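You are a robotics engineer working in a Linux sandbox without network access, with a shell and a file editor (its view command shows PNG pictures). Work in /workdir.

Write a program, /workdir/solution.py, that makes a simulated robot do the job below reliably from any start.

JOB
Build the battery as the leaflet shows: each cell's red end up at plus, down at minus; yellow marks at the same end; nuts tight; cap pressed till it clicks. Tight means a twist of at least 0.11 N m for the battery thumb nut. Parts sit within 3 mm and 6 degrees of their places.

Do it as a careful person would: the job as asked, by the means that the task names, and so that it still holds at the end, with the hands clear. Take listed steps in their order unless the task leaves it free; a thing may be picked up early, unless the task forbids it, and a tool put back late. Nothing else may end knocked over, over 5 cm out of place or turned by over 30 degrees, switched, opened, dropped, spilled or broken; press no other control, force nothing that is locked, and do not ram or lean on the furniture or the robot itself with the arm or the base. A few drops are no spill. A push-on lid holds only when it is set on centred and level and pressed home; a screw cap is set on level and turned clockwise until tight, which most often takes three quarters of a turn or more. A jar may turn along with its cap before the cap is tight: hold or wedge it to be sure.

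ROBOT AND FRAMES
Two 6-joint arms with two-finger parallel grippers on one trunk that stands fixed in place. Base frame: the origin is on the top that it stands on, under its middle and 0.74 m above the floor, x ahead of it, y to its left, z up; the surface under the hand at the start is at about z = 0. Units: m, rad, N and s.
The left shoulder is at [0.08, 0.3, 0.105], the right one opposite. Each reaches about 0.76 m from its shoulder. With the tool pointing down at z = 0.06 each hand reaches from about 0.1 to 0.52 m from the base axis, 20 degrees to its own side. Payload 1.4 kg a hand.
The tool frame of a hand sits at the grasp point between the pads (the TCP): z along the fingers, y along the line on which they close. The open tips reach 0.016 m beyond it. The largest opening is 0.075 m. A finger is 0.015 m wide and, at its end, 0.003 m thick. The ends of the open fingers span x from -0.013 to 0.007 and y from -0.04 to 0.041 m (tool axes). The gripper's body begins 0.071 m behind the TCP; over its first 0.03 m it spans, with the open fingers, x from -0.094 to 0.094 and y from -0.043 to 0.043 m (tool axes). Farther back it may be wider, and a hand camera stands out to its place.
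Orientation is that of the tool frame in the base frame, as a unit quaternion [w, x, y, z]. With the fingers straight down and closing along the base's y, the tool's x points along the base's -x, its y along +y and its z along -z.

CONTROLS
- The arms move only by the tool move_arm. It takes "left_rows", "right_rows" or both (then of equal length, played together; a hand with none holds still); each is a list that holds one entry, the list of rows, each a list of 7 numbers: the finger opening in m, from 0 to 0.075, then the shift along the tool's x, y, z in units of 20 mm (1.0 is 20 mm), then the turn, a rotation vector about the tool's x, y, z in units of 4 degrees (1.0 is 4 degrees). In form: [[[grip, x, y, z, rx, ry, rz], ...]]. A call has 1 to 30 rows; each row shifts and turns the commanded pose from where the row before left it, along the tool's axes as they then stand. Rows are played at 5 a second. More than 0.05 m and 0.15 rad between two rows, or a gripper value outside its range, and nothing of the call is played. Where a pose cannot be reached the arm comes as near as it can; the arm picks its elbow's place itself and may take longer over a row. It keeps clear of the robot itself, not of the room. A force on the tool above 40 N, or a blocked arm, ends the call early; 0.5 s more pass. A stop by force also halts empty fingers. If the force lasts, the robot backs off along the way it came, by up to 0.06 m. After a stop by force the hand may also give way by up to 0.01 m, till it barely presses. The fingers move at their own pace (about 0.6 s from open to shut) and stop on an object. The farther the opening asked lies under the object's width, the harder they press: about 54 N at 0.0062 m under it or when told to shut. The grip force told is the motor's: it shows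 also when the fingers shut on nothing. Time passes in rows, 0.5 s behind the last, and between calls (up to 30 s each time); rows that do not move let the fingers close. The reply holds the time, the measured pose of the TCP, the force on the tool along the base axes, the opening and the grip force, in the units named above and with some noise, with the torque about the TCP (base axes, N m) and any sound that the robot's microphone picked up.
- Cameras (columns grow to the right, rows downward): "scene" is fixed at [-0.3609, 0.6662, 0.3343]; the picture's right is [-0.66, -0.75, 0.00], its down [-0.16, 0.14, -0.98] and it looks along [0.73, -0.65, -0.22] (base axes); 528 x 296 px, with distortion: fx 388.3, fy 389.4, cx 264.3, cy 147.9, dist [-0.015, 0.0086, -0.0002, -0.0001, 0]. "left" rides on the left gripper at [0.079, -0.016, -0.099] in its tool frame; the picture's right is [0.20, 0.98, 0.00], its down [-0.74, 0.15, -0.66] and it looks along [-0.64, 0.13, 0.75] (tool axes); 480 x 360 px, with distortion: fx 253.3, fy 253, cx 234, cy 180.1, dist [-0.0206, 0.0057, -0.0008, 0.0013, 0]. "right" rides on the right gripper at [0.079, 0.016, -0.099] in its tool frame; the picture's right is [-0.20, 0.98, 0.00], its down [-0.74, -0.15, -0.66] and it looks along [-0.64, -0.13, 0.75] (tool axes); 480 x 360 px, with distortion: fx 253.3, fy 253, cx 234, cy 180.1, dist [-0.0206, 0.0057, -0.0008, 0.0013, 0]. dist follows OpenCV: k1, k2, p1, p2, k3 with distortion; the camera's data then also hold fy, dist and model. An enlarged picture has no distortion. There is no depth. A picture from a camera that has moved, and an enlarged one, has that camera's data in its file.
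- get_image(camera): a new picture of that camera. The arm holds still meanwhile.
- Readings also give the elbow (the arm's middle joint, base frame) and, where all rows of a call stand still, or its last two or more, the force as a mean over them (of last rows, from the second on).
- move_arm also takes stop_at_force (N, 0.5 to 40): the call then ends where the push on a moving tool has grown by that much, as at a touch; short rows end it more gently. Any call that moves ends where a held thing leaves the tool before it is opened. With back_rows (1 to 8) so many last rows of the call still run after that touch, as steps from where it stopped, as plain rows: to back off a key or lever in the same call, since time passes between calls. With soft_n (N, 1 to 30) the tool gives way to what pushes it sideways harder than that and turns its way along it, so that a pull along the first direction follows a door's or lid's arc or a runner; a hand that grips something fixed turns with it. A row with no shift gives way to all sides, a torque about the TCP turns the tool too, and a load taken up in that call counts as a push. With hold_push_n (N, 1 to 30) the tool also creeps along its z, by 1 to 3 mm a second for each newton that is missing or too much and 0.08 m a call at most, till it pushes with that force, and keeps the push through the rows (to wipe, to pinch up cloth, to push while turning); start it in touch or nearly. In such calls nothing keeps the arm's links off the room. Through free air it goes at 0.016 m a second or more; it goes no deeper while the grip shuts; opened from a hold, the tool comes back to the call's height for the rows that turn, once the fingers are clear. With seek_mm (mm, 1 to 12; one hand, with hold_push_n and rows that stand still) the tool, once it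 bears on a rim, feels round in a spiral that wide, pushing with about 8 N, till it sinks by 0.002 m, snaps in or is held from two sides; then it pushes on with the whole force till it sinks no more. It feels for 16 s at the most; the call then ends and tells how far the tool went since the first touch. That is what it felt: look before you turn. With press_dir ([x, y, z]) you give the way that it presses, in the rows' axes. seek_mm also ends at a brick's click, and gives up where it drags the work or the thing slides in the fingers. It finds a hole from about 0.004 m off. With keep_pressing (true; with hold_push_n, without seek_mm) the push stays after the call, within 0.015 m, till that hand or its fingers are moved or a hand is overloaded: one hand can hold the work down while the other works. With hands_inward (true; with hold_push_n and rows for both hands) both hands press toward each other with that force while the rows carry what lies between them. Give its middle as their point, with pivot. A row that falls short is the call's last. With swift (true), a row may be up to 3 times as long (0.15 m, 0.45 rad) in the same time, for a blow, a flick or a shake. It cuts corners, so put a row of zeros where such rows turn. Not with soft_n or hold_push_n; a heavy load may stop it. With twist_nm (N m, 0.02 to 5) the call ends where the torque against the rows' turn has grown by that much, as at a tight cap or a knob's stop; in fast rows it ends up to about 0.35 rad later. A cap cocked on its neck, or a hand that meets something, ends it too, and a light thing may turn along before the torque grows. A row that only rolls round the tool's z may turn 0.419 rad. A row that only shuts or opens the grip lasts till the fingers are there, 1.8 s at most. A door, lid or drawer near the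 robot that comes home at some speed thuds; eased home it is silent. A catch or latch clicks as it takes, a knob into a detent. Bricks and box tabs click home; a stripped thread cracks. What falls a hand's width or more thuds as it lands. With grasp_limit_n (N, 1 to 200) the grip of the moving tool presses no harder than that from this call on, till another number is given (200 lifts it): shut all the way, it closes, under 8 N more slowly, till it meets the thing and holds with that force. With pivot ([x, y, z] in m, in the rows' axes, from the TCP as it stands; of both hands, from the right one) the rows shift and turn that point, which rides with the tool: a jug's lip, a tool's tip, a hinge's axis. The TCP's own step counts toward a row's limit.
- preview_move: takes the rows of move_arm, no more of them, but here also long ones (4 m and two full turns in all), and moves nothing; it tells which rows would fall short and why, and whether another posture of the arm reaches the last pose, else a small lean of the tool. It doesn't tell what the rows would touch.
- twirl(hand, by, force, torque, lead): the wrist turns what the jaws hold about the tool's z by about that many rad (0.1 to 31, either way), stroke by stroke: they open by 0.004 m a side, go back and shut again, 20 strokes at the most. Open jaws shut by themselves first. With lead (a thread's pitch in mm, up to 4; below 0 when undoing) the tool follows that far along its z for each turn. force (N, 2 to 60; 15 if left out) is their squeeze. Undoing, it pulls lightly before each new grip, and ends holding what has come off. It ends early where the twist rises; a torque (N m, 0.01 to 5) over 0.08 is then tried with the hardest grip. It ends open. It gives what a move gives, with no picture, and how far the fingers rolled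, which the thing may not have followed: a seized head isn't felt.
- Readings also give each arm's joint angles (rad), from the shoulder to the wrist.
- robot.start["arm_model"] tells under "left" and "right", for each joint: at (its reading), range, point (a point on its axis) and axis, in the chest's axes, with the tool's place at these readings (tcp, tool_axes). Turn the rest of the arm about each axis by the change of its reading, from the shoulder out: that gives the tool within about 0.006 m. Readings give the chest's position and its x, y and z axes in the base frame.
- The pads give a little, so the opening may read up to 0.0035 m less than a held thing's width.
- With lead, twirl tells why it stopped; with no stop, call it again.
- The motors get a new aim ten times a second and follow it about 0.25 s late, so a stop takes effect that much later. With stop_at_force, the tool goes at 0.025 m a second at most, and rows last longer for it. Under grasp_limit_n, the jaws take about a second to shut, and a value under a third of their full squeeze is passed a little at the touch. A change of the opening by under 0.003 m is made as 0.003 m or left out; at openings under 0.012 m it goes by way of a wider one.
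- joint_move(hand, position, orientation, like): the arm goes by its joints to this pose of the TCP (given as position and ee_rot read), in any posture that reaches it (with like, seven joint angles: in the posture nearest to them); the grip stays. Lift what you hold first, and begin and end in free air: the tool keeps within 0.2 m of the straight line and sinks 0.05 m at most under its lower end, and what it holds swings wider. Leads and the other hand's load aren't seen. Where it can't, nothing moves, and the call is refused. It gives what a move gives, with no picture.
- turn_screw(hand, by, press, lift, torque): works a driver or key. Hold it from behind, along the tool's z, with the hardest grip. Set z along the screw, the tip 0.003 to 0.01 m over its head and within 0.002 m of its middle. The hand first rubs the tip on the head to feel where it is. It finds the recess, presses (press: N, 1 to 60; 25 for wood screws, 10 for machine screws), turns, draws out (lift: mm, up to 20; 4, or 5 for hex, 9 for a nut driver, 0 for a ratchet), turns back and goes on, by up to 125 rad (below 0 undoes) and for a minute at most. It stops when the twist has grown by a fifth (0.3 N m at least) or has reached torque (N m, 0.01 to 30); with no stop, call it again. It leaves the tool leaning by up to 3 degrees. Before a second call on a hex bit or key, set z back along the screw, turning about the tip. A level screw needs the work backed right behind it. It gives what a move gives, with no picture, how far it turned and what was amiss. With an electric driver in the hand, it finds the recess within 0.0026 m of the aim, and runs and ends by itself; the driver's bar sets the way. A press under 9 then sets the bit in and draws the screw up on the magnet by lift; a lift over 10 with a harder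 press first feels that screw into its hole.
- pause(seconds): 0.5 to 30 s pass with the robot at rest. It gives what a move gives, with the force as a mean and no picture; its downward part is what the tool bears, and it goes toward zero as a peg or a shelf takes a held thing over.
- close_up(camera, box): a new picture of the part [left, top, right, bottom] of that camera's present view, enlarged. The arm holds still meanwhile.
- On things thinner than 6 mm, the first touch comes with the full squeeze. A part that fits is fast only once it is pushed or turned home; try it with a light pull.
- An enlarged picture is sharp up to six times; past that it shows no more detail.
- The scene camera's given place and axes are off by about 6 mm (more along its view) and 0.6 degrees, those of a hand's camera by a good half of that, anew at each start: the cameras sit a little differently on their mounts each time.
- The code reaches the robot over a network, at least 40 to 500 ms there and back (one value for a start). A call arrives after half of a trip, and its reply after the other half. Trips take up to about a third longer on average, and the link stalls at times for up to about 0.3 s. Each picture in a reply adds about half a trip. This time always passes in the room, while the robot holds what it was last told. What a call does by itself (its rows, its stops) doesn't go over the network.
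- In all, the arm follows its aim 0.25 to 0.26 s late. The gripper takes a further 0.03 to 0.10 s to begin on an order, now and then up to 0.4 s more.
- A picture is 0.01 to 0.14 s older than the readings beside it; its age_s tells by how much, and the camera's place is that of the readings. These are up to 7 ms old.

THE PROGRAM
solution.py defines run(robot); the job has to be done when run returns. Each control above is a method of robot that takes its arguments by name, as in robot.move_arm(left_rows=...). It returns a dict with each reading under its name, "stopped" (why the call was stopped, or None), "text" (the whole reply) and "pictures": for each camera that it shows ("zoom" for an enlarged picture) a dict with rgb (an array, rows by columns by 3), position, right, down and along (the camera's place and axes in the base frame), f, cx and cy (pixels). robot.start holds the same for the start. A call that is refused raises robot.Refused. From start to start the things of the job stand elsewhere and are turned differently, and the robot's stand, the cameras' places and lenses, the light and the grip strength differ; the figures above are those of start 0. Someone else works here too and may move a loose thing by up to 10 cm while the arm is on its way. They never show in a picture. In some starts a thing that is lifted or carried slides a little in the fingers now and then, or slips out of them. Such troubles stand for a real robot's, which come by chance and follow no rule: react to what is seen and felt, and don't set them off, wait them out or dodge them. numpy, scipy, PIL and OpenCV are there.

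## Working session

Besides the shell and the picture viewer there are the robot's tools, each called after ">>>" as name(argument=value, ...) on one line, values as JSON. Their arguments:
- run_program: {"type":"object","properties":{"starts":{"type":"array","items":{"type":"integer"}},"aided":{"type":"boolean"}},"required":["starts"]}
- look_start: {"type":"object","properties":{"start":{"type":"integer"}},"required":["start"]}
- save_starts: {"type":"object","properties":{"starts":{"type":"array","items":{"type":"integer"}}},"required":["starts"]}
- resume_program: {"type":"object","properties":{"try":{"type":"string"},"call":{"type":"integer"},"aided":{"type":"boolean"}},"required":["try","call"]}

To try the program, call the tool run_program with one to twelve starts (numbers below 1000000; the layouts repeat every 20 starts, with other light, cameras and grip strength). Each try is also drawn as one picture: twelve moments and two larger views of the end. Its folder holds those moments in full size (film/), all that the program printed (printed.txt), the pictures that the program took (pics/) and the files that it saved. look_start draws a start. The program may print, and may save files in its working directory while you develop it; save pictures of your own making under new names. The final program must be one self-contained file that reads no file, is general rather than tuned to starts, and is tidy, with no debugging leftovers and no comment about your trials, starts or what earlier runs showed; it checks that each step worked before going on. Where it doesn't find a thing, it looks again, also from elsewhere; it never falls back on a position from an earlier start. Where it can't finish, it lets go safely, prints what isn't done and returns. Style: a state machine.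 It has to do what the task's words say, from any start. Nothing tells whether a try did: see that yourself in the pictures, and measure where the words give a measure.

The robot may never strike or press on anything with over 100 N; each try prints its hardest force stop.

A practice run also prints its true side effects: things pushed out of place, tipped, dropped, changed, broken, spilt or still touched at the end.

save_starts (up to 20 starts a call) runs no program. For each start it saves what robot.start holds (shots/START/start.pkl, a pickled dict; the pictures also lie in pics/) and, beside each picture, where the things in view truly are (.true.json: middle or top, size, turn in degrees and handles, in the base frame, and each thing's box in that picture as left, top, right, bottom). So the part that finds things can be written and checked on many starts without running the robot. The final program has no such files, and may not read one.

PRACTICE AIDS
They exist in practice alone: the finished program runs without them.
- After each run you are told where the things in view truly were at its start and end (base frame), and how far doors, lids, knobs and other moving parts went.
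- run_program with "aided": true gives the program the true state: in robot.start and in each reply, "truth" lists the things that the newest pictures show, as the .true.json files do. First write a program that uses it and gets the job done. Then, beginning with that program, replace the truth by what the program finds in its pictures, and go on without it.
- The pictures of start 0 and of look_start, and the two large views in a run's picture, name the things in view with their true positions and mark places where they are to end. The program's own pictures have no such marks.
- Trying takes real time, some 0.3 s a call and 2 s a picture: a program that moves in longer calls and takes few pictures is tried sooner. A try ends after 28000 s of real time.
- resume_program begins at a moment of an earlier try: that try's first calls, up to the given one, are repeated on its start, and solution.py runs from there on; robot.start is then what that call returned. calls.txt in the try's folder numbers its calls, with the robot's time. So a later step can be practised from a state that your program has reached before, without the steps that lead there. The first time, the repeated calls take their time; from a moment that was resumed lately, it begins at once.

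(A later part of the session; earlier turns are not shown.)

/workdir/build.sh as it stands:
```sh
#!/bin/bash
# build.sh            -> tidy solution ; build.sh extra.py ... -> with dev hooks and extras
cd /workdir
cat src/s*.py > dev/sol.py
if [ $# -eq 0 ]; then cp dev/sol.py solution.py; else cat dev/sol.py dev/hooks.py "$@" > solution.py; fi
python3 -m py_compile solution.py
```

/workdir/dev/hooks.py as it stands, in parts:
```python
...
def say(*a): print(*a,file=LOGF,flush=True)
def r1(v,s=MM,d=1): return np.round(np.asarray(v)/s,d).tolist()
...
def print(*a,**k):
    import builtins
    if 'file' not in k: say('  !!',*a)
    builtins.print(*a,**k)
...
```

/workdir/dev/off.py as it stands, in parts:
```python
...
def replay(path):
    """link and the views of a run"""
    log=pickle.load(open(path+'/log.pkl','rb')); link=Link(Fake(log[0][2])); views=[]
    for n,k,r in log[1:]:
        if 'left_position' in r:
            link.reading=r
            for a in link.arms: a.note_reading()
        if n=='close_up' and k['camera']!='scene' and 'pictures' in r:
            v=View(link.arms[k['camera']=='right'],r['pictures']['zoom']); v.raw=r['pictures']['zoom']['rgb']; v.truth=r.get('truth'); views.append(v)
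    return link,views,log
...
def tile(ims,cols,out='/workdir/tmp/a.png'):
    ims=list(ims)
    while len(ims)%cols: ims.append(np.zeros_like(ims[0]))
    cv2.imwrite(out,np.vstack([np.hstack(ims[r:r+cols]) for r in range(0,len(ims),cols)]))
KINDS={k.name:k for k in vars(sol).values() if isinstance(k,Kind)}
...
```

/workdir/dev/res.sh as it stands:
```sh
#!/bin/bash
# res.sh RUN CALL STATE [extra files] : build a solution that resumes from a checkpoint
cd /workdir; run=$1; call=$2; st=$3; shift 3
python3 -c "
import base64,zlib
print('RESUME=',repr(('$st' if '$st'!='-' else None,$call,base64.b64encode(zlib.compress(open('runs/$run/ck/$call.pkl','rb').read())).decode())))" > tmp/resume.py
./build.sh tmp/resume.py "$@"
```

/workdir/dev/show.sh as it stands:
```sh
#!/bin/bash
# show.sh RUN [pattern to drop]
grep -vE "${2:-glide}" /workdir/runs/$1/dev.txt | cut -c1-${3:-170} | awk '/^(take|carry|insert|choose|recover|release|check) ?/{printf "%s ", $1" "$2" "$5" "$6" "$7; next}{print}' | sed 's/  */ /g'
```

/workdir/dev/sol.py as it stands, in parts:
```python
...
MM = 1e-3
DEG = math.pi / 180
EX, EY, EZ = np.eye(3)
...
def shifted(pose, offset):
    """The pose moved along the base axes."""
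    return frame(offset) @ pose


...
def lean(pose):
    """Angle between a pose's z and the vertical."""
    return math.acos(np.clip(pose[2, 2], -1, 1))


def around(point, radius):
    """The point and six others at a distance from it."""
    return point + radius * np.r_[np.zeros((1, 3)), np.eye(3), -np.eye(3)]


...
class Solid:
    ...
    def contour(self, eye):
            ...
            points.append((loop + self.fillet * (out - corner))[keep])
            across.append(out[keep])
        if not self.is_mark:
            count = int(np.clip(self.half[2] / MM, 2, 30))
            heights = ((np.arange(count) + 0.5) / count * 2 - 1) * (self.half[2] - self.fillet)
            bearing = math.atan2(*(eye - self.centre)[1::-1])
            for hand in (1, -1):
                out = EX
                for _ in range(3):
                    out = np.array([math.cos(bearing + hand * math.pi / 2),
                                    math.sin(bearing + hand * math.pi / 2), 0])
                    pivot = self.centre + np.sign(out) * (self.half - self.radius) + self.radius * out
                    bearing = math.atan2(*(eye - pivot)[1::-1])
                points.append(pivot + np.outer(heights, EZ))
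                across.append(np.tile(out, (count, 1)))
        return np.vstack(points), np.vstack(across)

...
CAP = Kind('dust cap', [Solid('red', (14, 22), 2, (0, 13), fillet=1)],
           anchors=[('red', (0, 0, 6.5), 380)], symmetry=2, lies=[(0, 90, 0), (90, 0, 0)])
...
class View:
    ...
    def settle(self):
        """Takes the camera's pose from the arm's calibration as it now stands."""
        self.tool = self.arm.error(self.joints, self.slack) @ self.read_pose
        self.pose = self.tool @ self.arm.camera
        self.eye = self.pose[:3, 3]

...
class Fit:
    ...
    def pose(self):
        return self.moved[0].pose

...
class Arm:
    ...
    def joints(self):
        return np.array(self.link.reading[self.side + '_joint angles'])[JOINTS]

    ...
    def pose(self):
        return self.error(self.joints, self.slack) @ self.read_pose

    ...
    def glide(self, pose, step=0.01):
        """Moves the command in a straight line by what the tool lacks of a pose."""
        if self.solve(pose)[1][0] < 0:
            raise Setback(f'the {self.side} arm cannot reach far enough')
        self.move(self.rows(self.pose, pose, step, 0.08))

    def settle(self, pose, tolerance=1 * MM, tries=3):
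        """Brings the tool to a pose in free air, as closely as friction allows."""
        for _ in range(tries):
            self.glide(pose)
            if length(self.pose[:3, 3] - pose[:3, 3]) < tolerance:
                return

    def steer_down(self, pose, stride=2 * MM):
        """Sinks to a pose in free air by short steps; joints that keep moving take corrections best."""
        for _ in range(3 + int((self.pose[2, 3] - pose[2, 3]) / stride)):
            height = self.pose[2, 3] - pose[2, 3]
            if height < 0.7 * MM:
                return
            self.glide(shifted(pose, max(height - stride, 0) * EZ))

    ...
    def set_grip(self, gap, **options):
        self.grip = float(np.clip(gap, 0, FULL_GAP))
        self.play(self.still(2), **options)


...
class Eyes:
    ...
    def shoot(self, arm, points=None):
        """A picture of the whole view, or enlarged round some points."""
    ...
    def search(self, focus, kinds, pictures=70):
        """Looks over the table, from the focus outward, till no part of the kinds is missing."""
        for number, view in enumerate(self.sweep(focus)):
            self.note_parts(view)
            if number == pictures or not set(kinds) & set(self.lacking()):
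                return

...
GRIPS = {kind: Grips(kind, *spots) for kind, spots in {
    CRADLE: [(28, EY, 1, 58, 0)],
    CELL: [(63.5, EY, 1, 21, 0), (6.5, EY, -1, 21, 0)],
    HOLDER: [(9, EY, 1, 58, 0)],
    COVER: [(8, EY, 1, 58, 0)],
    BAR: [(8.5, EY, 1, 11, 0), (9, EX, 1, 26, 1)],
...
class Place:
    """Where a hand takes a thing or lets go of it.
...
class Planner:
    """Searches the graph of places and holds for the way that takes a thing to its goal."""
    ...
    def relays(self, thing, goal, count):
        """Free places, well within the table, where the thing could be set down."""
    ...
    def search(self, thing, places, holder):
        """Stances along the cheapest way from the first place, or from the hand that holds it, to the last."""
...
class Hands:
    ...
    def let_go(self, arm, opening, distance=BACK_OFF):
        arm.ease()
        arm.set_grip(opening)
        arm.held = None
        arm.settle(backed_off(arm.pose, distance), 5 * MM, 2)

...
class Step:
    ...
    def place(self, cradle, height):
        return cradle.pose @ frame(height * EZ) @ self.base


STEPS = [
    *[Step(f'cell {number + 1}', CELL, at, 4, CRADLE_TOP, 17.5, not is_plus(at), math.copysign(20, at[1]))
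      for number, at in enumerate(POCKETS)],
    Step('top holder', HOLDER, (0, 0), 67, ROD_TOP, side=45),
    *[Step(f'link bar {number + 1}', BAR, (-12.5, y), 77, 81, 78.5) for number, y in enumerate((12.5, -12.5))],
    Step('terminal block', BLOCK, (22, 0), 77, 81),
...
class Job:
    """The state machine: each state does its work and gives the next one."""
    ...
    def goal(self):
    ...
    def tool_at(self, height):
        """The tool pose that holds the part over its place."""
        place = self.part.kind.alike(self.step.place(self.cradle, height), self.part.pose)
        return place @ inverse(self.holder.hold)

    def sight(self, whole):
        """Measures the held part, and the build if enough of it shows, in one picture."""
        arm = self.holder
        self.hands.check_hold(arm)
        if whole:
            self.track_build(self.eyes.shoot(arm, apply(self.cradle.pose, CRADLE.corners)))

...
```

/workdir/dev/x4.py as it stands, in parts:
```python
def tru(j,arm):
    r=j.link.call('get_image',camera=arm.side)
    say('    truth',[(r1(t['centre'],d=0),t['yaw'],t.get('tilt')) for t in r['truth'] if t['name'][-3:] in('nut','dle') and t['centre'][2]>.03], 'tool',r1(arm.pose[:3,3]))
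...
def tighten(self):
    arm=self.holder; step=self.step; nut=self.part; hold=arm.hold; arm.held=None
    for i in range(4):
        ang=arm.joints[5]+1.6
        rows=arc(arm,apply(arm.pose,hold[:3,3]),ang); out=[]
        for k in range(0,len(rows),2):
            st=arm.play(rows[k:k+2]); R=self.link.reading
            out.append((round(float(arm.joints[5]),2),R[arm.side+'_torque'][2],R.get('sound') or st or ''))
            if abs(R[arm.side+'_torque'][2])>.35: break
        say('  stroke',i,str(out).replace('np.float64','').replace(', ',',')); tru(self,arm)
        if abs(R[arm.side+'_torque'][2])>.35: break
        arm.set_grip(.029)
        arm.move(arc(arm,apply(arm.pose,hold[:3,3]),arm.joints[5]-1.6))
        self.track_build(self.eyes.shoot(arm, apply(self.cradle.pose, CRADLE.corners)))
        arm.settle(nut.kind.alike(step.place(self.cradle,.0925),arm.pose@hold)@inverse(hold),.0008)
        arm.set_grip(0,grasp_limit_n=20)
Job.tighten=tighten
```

```bash
cd /workdir && dev/show.sh 020_start5 'glide|grasp_l' 500 | sed "s/,''//g" | head -60
```

```text
tighten #811 t1172 r68 
 stroke 0 [(1.11,0.09),(0.85,0.06),(0.6,0.12),(0.36,0.05),(0.12,0.07),(-0.12,0.09),(-0.36,0.04),(-0.6,0.08),(-0.85,0.05),(-1.1,0.08),(-1.35,0.1)]
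 truth [([299.0, 122.0, 48.0], -30.0, 0), ([344.0, 96.0, 98.0], 111.0, 0)] tool [339.8, 100.8, 107.7]
 #826 refit cradle 0.89 n393 [0.9, -0.4, -0.7] [0.6, -0.3, -0.2] 
 stroke 1 [(1.11,0.07),(0.86,0.1),(0.61,0.09),(0.37,0.07),(0.13,0.07),(-0.12,0.09),(-0.36,0.1),(-0.61,0.08),(-0.85,0.09),(-1.11,0.0),(-1.37,0.06)]
 truth [([299.0, 122.0, 48.0], -30.0, 0), ([344.0, 95.0, 97.0], -62.0, 0)] tool [339.4, 100.6, 108.4]
 #844 refit cradle 0.80 n398 [0.4, -0.4, -1.1] [0.4, -0.3, -0.1] wide
 stroke 2 [(1.1,0.05),(0.85,0.06),(0.6,0.03),(0.36,0.05),(0.12,0.06),(-0.12,0.09),(-0.36,0.08),(-0.6,0.05),(-0.85,0.1),(-1.1,0.04),(-1.36,0.07)]
 truth [([299.0, 122.0, 48.0], -30.0, 0), ([344.0, 96.0, 97.0], 132.0, 0)] tool [340.7, 102.3, 108.6]
 #863 refit cradle 0.89 n388 [-1.5, -1.0, -0.9] [0.8, -0.0, 0.2] wide
 stroke 3 [(1.11,0.03),(0.86,0.05),(0.62,0.06),(0.38,0.04),(0.13,0.0),(-0.12,0.03),(-0.35,0.06),(-0.59,0.06),(-0.84,0.04),(-1.1,0.08),(-1.36,0.07)]
 truth [([299.0, 122.0, 48.0], -30.0, 0), ([344.0, 95.0, 97.0], -29.0, 0)] tool [340.1, 102.0, 108.2]
 #882 refit cradle 0.86 n387 [1.9, 0.0, -1.0] [0.3, -0.1, 0.3] wide
end #886 r138
```

```bash
cd /workdir && cp runs/019_start5/ck/726.pkl runs/020_start5/ck/886.pkl && python3 - <<'E'
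s=open('dev/x4.py').read()
s=s.replace("range(0,len(rows),2)","range(0,len(rows),1)").replace("rows[k:k+2]","rows[k:k+1]")
s=s.replace("out.append((round(float(arm.joints[5]),2),R[arm.side+'_torque'][2],R.get('sound') or st or ''))","out.append((round(float(arm.joints[5]),2),R[arm.side+'_torque'][2],R.get('sound') or st or ''))\n            if R[arm.side+'_torque'][2]>.14: say(out[-1],R[arm.side+'_contact_force']); tru(self,arm)")
s=s.replace("range(4)","range(3)").replace(".0925",".092").replace(">.35",">.28")
s=s.replace("Job.tighten=tighten",'''    arm.held=nut
    self.hands.let_go(arm,.029,.02); arm.set_grip(.029,grasp_limit_n=200); nut.pose=step.place(self.cradle,step.seat); self.built.append(nut); STEPS.pop(12); tru(self,arm)
    return self.choose_part
def insert(self):
    arm, step = self.holder, self.step
    self.sight(True)
    arm.settle(self.tool_at(step.entry + 9 * MM), 1.5 * MM)
    arm.steer_down(self.tool_at(step.entry + 4 * MM))
    self.sight(True)
    arm.steer_down(self.tool_at(step.entry + 0.5 * MM), 1.2 * MM)
    say('miss',r1(arm.pose[:3, 3] - self.tool_at(step.entry)[:3, 3]))
    for i in range(14):
        arm.glide(shifted(arm.pose,-.002*EZ)); R=self.link.reading
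        say(r1(arm.pose[2, 3] - self.tool_at(0)[2, 3]),R[arm.side+'_contact_force'],R.get('sound'))
        if i in (3,13): self.eyes.shoot(arm,around(self.part.middle,.03))
    return self.release
Job.insert=insert
Job.tighten=tighten''')
open('dev/x4.py','w').write(s)
E
dev/res.sh 020_start5 886 - dev/x4.py
```

```text
(no output)
```

>>> resume_program(try="020_start5", call=886, aided=true)

```text
start 5: the program ran to its end; ended at 1340 s after 91 calls; force stops 0; side effects: none; picture: runs/021_start5/film.png
truly, at the start (base frame, m): cell cradle middle [0.295, 0.123, 0.048], turned -22.0 degrees; round cell middle [0.238, 0.408, 0.039], turned 106.0 degrees; round cell middle [0.348, 0.384, 0.039], turned 123.0 degrees; round cell middle [0.242, 0.343, 0.039], turned 129.0 degrees; round cell middle [0.332, 0.345, 0.039], turned -90.0 degrees; round cell middle [0.248, 0.298, 0.039], turned -112.0 degrees; round cell middle [0.332, 0.288, 0.039], turned -90.0 degrees; link bar middle [0.142, -0.229, 0.005], turned 21.0 degrees; link bar middle [0.268, -0.198, 0.009], turned -90.0 degrees; top holder middle [0.272, -0.08, 0.011], turned -90.0 degrees; terminal block middle [0.322, -0.178, 0.015], turned -90.0 degrees; battery cover middle [0.362, -0.08, 0.009], turned -90.0 degrees; battery thumb nut middle [0.38, -0.178, 0.01], turned -90.0 degrees; battery thumb nut middle [0.419, -0.265, 0.008], turned 15.0 degrees; dust cap middle [0.382, -0.229, 0.011], turned 81.0 degrees; cell tray middle [0.294, 0.345, 0.01], turned -90.0 degrees
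truly, at the end (base frame, m): cell cradle middle [0.3, 0.122, 0.048], turned -30.0 degrees; round cell middle [0.315, 0.099, 0.039], turned 15.0 degrees; round cell middle [0.328, 0.12, 0.039], turned 146.0 degrees; round cell middle [0.272, 0.124, 0.039], turned 164.0 degrees; round cell middle [0.285, 0.145, 0.039], turned 95.0 degrees; round cell middle [0.294, 0.111, 0.039], turned 4.0 degrees; round cell middle [0.306, 0.133, 0.039], turned -86.0 degrees; top holder middle [0.3, 0.122, 0.076], turned -30.0 degrees; terminal block middle [0.32, 0.111, 0.088], turned 150.0 degrees; battery cover middle [0.3, 0.122, 0.087], turned -30.0 degrees; battery thumb nut middle [0.345, 0.096, 0.096], turned 179.0 degrees; battery thumb nut middle [0.42, -0.264, 0.008], turned 16.0 degrees; dust cap middle [0.382, -0.229, 0.011], turned 81.0 degrees; battery leaflet middle [0.558, 0.165, 0.133], turned -96.0 degrees; battery kit tray middle [0.304, -0.13, 0.005], turned -90.0 degrees; cell tray middle [0.294, 0.345, 0.01], turned -90.0 degrees
no way was found to bring the dust cap to its place.
```

```bash
cd /workdir && dev/show.sh 021_start5 'glide|grasp_l' 400 | sed "s/,''//g" | head -70
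```

```text
tighten #886 t1256 r64 
 stroke 0 [(1.22,0.08),(1.09,0.05),(0.96,0.05),(0.84,0.06),(0.72,0.09),(0.59,0.1),(0.47,0.06),(0.35,0.07),(0.23,-0.01),(0.11,0.07),(-0.01,0.09),(-0.13,0.09),(-0.25,0.1),(-0.37,0.02),(-0.49,0.08),(-0.61,0.09),(-0.73,0.1),(-0.86,0.07),(-0.97,0.07),(-1.1,0.05),(-1.23,0.06),(-1.36,0.07)]
 truth [([299.0, 122.0, 48.0], -30.0, 0), ([345.0, 96.0, 96.0], 155.0, 0)] tool [340.9, 101.6, 108.7]
 #912 refit cradle 0.86 n393 [2.5, 0.0, -0.8] [0.4, 0.0, 0.8] 
 stroke 1 [(1.24,0.08),(1.11,0.09),(0.98,0.11),(0.85,0.13),(0.73,0.09),(0.61,0.1),(0.49,0.09),(0.37,0.09),(0.25,-0.01),(0.13,0.07),(0.01,0.0),(-0.11,0.14),(-0.23,0.1),(-0.35,0.12),(-0.47,0.08),(-0.59,0.07),(-0.72,0.08),(-0.84,0.12),(-0.97,0.05),(-1.1,0.1),(-1.23,0.12),(-1.36,0.09)]
 truth [([300.0, 122.0, 48.0], -30.0, 0), ([345.0, 96.0, 96.0], -16.0, 0)] tool [341.2, 102.6, 107.1]
 #941 refit cradle 0.83 n400 [0.5, -0.8, 0.8] [0.2, 0.0, -0.6] wide
 stroke 2 [(1.24,0.08),(1.11,0.09),(0.98,0.08),(0.86,0.07),(0.73,0.02),(0.61,0.08),(0.49,0.07),(0.37,0.08),(0.25,0.09),(0.13,0.09),(0.01,0.04),(-0.11,0.07),(-0.23,0.03),(-0.35,0.08),(-0.47,0.1),(-0.6,-0.01),(-0.72,0.1),(-0.84,-0.01),(-0.97,0.09),(-1.09,0.06),(-1.22,0.08),(-1.35,0.08)]
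 truth [([300.0, 122.0, 48.0], -30.0, 0), ([345.0, 96.0, 96.0], 179.0, 0)] tool [341.8, 103.2, 109.6]
 #970 refit cradle 0.62 n391 [-1.2, -0.8, 2.5] [0.3, 0.0, -0.7] wide
 truth [([300.0, 122.0, 48.0], -30.0, 0), ([345.0, 96.0, 96.0], 179.0, 0)] tool [340.4, 99.5, 129.1]
choose_part #977 dust cap take #977 !! no way was found to bring the dust cap to its place.
end #977 r150
```

```bash
cd /workdir && cat >> dev/off.py <<'E'
class Upk(pickle.Unpickler):
    def persistent_load(s,p): return KINDS[p[1]] if p[0]=='kind' else getattr(sol,p[1]) if p[0]=='class' else None
def load(run,call):
    import re
    path='/workdir/runs/'+run
    log=pickle.load(open(path+'/log.pkl','rb')); n0=int(re.search(r'#(\d+)',open(path+'/dev.txt').read()).group(1))
    job,name=Upk(open(f'{path}/ck/{call}.pkl','rb')).load()
    job.link.reading=[r for _,_,r in log[:call-n0+1] if 'left_position' in r][-1]; job.eyes.green=job.eyes.green.astype(np.float32)/100
    return job
def r1(v,s=MM,d=1): return np.round(np.asarray(v)/s,d).tolist()
E
cat > tmp/t.py <<'E'
import sys; sys.path.insert(0,'/workdir/dev')
from off import *
j=load('021_start5',977); sol.STEPS.pop(12)
print([(t.kind.name,r1(t.middle),round(lean(t.pose)/DEG)) for t in j.room.things if t not in j.built], j.part.kind.name, len(GRIPS[CAP].poses))
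f=Planner.rate
def g(s,arm,thing,place,*a):
    r=f(s,arm,thing,place,*a); print(arm.side,r1(place.pose[:3,3]),round(r[0],1),end='; '); return r
Planner.rate=g
print(j.planner.search(j.part,[Place(j.part.pose)]+j.planner.relays(j.part,j.goal(),3)+[j.goal()],None))
E
python3 tmp/t.py | cut -c1-1500
```

```text
[('kit tray', [305.6, -128.1, 4.9], 0), ('cell tray', [286.4, 348.3, 9.9], 0), ('dust cap', [384.2, -225.4, 11.1], 92), ('thumb nut', [424.6, -263.3, 5.2], 1)] dust cap 104
left [396.0, 468.0, 0.0] inf; left [396.0, 468.0, 0.0] 0.6; left [314.2, 114.9, 91.8] 0.5; left [383.4, -231.8, 11.4] inf; left [396.0, 468.0, 0.0] 0.6; left [383.4, -231.8, 11.4] inf; left [314.2, 114.9, 91.8] 0.5; left [396.0, 468.0, 0.0] inf; left [383.4, -231.8, 11.4] inf; left [314.2, 114.9, 91.8] 0.9; left [396.0, 468.0, 0.0] 0.6; left [396.0, 468.0, 0.0] inf; left [383.4, -231.8, 11.4] inf; left [396.0, 468.0, 0.0] 0.6; left [396.0, 468.0, 0.0] inf; left [314.2, 114.9, 91.8] 0.9; left [383.4, -231.8, 11.4] inf; left [396.0, 468.0, 0.0] inf; left [396.0, 468.0, 0.0] inf; left [383.4, -231.8, 11.4] inf; left [383.4, -231.8, 11.4] inf; left [396.0, 468.0, 0.0] inf; left [383.4, -231.8, 11.4] inf; left [396.0, 468.0, 0.0] inf; left [396.0, 468.0, 0.0] 1.6; right [383.4, -231.8, 11.4] 1.4; right [193.6, 87.1, 7.0] inf; left [193.6, 87.1, 7.0] inf; right [383.4, -231.8, 11.4] 1.3; left [396.0, 468.0, 0.0] 1.6; right [193.6, 87.1, 7.0] 2.0; left [193.6, 87.1, 7.0] inf; left [396.0, 468.0, 0.0] inf; right [383.4, -231.8, 11.4] 1.3; left [193.6, 87.1, 7.0] inf; right [193.6, 87.1, 7.0] 2.0; right [383.4, -231.8, 11.4] 1.4; left [193.6, 87.1, 7.0] inf; left [396.0, 468.0, 0.0] inf; right [193.6, 87.1, 7.0] inf; left [134.0, 134.6, 7.0] inf; right [134.0, 134.6, 7.0] inf; left [172.0, 672.0, 0.0] 0.8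; left [172.0, 672.0, 0.0] 1.8; right [383.4, -231.8, 11.4] inf; right [134.0, 134.6, 7.0] inf; left [134.0, 134.6, 7.0] inf; right [383.4, -231.8, 11.4] inf; left [172.0, 672.0, 0.0]
```

```bash
cd /workdir && cat > tmp/t.py <<'E'
import sys; sys.path.insert(0,'/workdir/dev')
from off import *
import re
for run,calls in (('011_start5',None),):
    link,views,log=replay('/workdir/runs/'+run) if 0 else (0,0,pickle.load(open('/workdir/runs/'+run+'/log.pkl','rb')))
print(open('/workdir/runs/011_start5/dev.txt').read()[:1500])
ims=[r['pictures']['zoom']['rgb'][:358,:,::-1] for n,k,r in log[:135] if n=='close_up' and k['box'][2]-k['box'][0]<130]
print(len(ims)); tile([cv2.resize(i,None,fx=.5,fy=.5) for i in ims[-18:]],6)
E
python3 tmp/t.py | cut -c1-600
```

```text
survey #0 t0 r0 
calibrate #16 t25 r13 
take_stock #73 t118 r63 
   stock [('cradle', 291.6, 125.8, 48.0, np.float64(0.78)), ('tray', 305.6, -128.1, 4.9, 0), ('tray', 286.4, 348.3, 9.9, 0), ('holder', 271.3, -78.2, 10.7, np.float64(0.89)), ('cover', 361.4, -76.8, 8.5, np.float64(0.72)), ('block', 324.2, -174.9, 14.3, np.float64(0.59)), ('bar', 270.1, -196.1, 8.9, np.float64(0.92)), ('cap', 384.2, -225.4, 11.1, np.float64(1.0)), ('nut', 381.8, -174.1, 9.9, np.float64(1.0)), ('cell', 240.6, 301.1, 39.2, np.float64(0.87)), ('cell', 324.7, 291.9, 39.4, np.float64(0.81)), ('cell', 228.6, 410.4, 39.3, np.float64(0.86)), ('cell', 339.5, 388.6, 39.5, np.float64(0.8
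choose_part #134 t195 r102 cell 1
take #134 t195 r102 
   plan cell l0(32,29) l0(30,14)
   #138 refit cell True s1.00 n102 [-0.4, 0.2, -0.1] [-0.3, 0.2, 0.0] 
   #145 refit cell True s1.00 n94 [-0.7, -0.9, -0.2] [-0.4, -1.0, -0.0] 
carry #145 t208 r107 
   plan cell l1(30,14)
insert #146 t212 r108 
   #147 refit cell True s0.91 n104 [-0.0, 0.1, 0.5] [-0.0, 0.1, -0.0] 
   #147 refit cradle True s0.86 n687 [-0.8, -0.1, -0.2] [0.0, -0.1, -0.1] 
     glide #148 miss [-0.7, -0.8, -1.4] [0.0, 1.0, 0.0] gap 0.0199
     glide #149 miss [-0.9, 0.9, -1.2] [-1.7, -1.4, -1.9] gap 0.0199
     glide #150 miss [0.3, -1.0, 1.3] [-1.6, 1.
17
```

View /workdir/tmp/a.png

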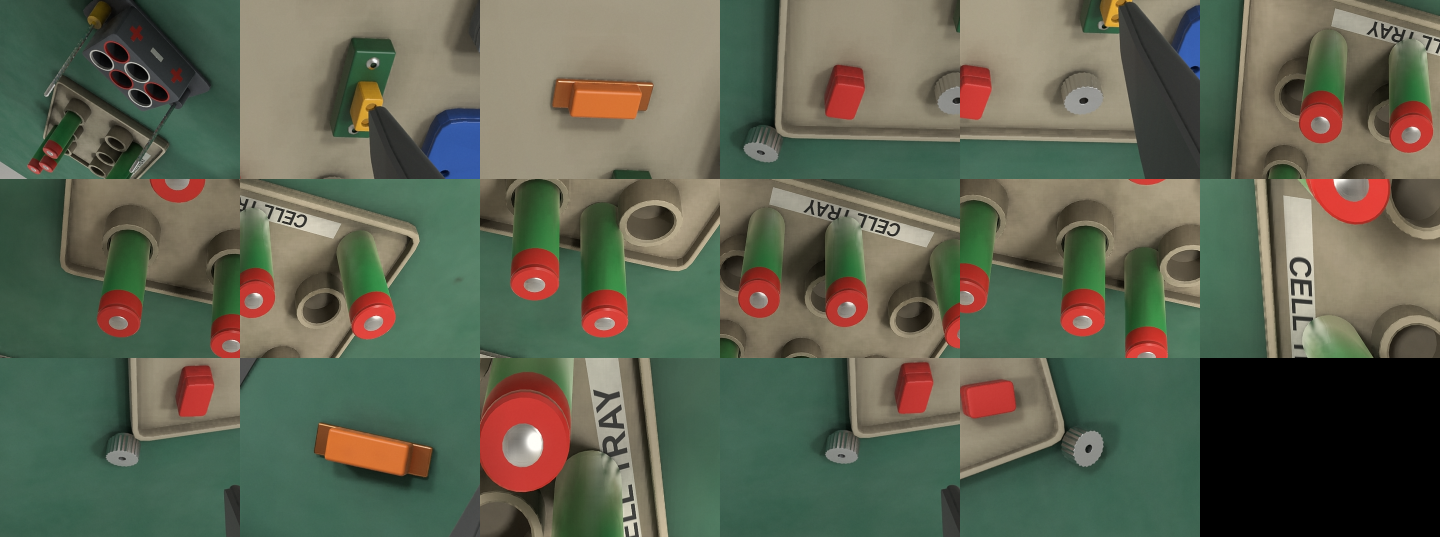

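```bash
cd /workdir && python3 - <<'E'
import pickle,glob,re,collections
c=collections.Counter()
for f in glob.glob('runs/0[01]*/log.pkl'):
    try: log=pickle.load(open(f,'rb'))
    except Exception as e: continue
    for n,k,r in log:
        if n=='preview_move': continue
        for l in r.get('text','').split('\n'):
            if not re.match(r'(left|right)_|chest|t:',l) and l: c[re.sub(r'-?[\d.]+','#',l)[:230]]+=1
for k,v in c.most_common(22): print(v,k)
E
du -sh runs; df -h . | tail -1
```

```text
961 left joints allow a turn about the tool's z of: [#, #]
831 # times; it has an f, cx and cy of its own
479 right joints allow a turn about the tool's z of: [#, #]
31 taken
30 left hand out of reach, approached as far as the arm can: row # (row #: the arm would meet the robot's body; short by # m and # rad)
11 stopped in row # (left hand): the force on the tool changed by as much as was asked; the commanded pose now lies on the row's line, as far along as the tool got
4 fingers rolled: #
4 strokes: #
3 right hand out of reach, approached as far as the arm can: row # (row #: the arm would meet the robot's body; short by # m and # rad)
3 the left tool went since the first touch: [#, #, #]
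1 stopped: the jaws are shut, and hold nothing
811M	runs
/dev/vda        252G  2.2G   79G   3% /
```

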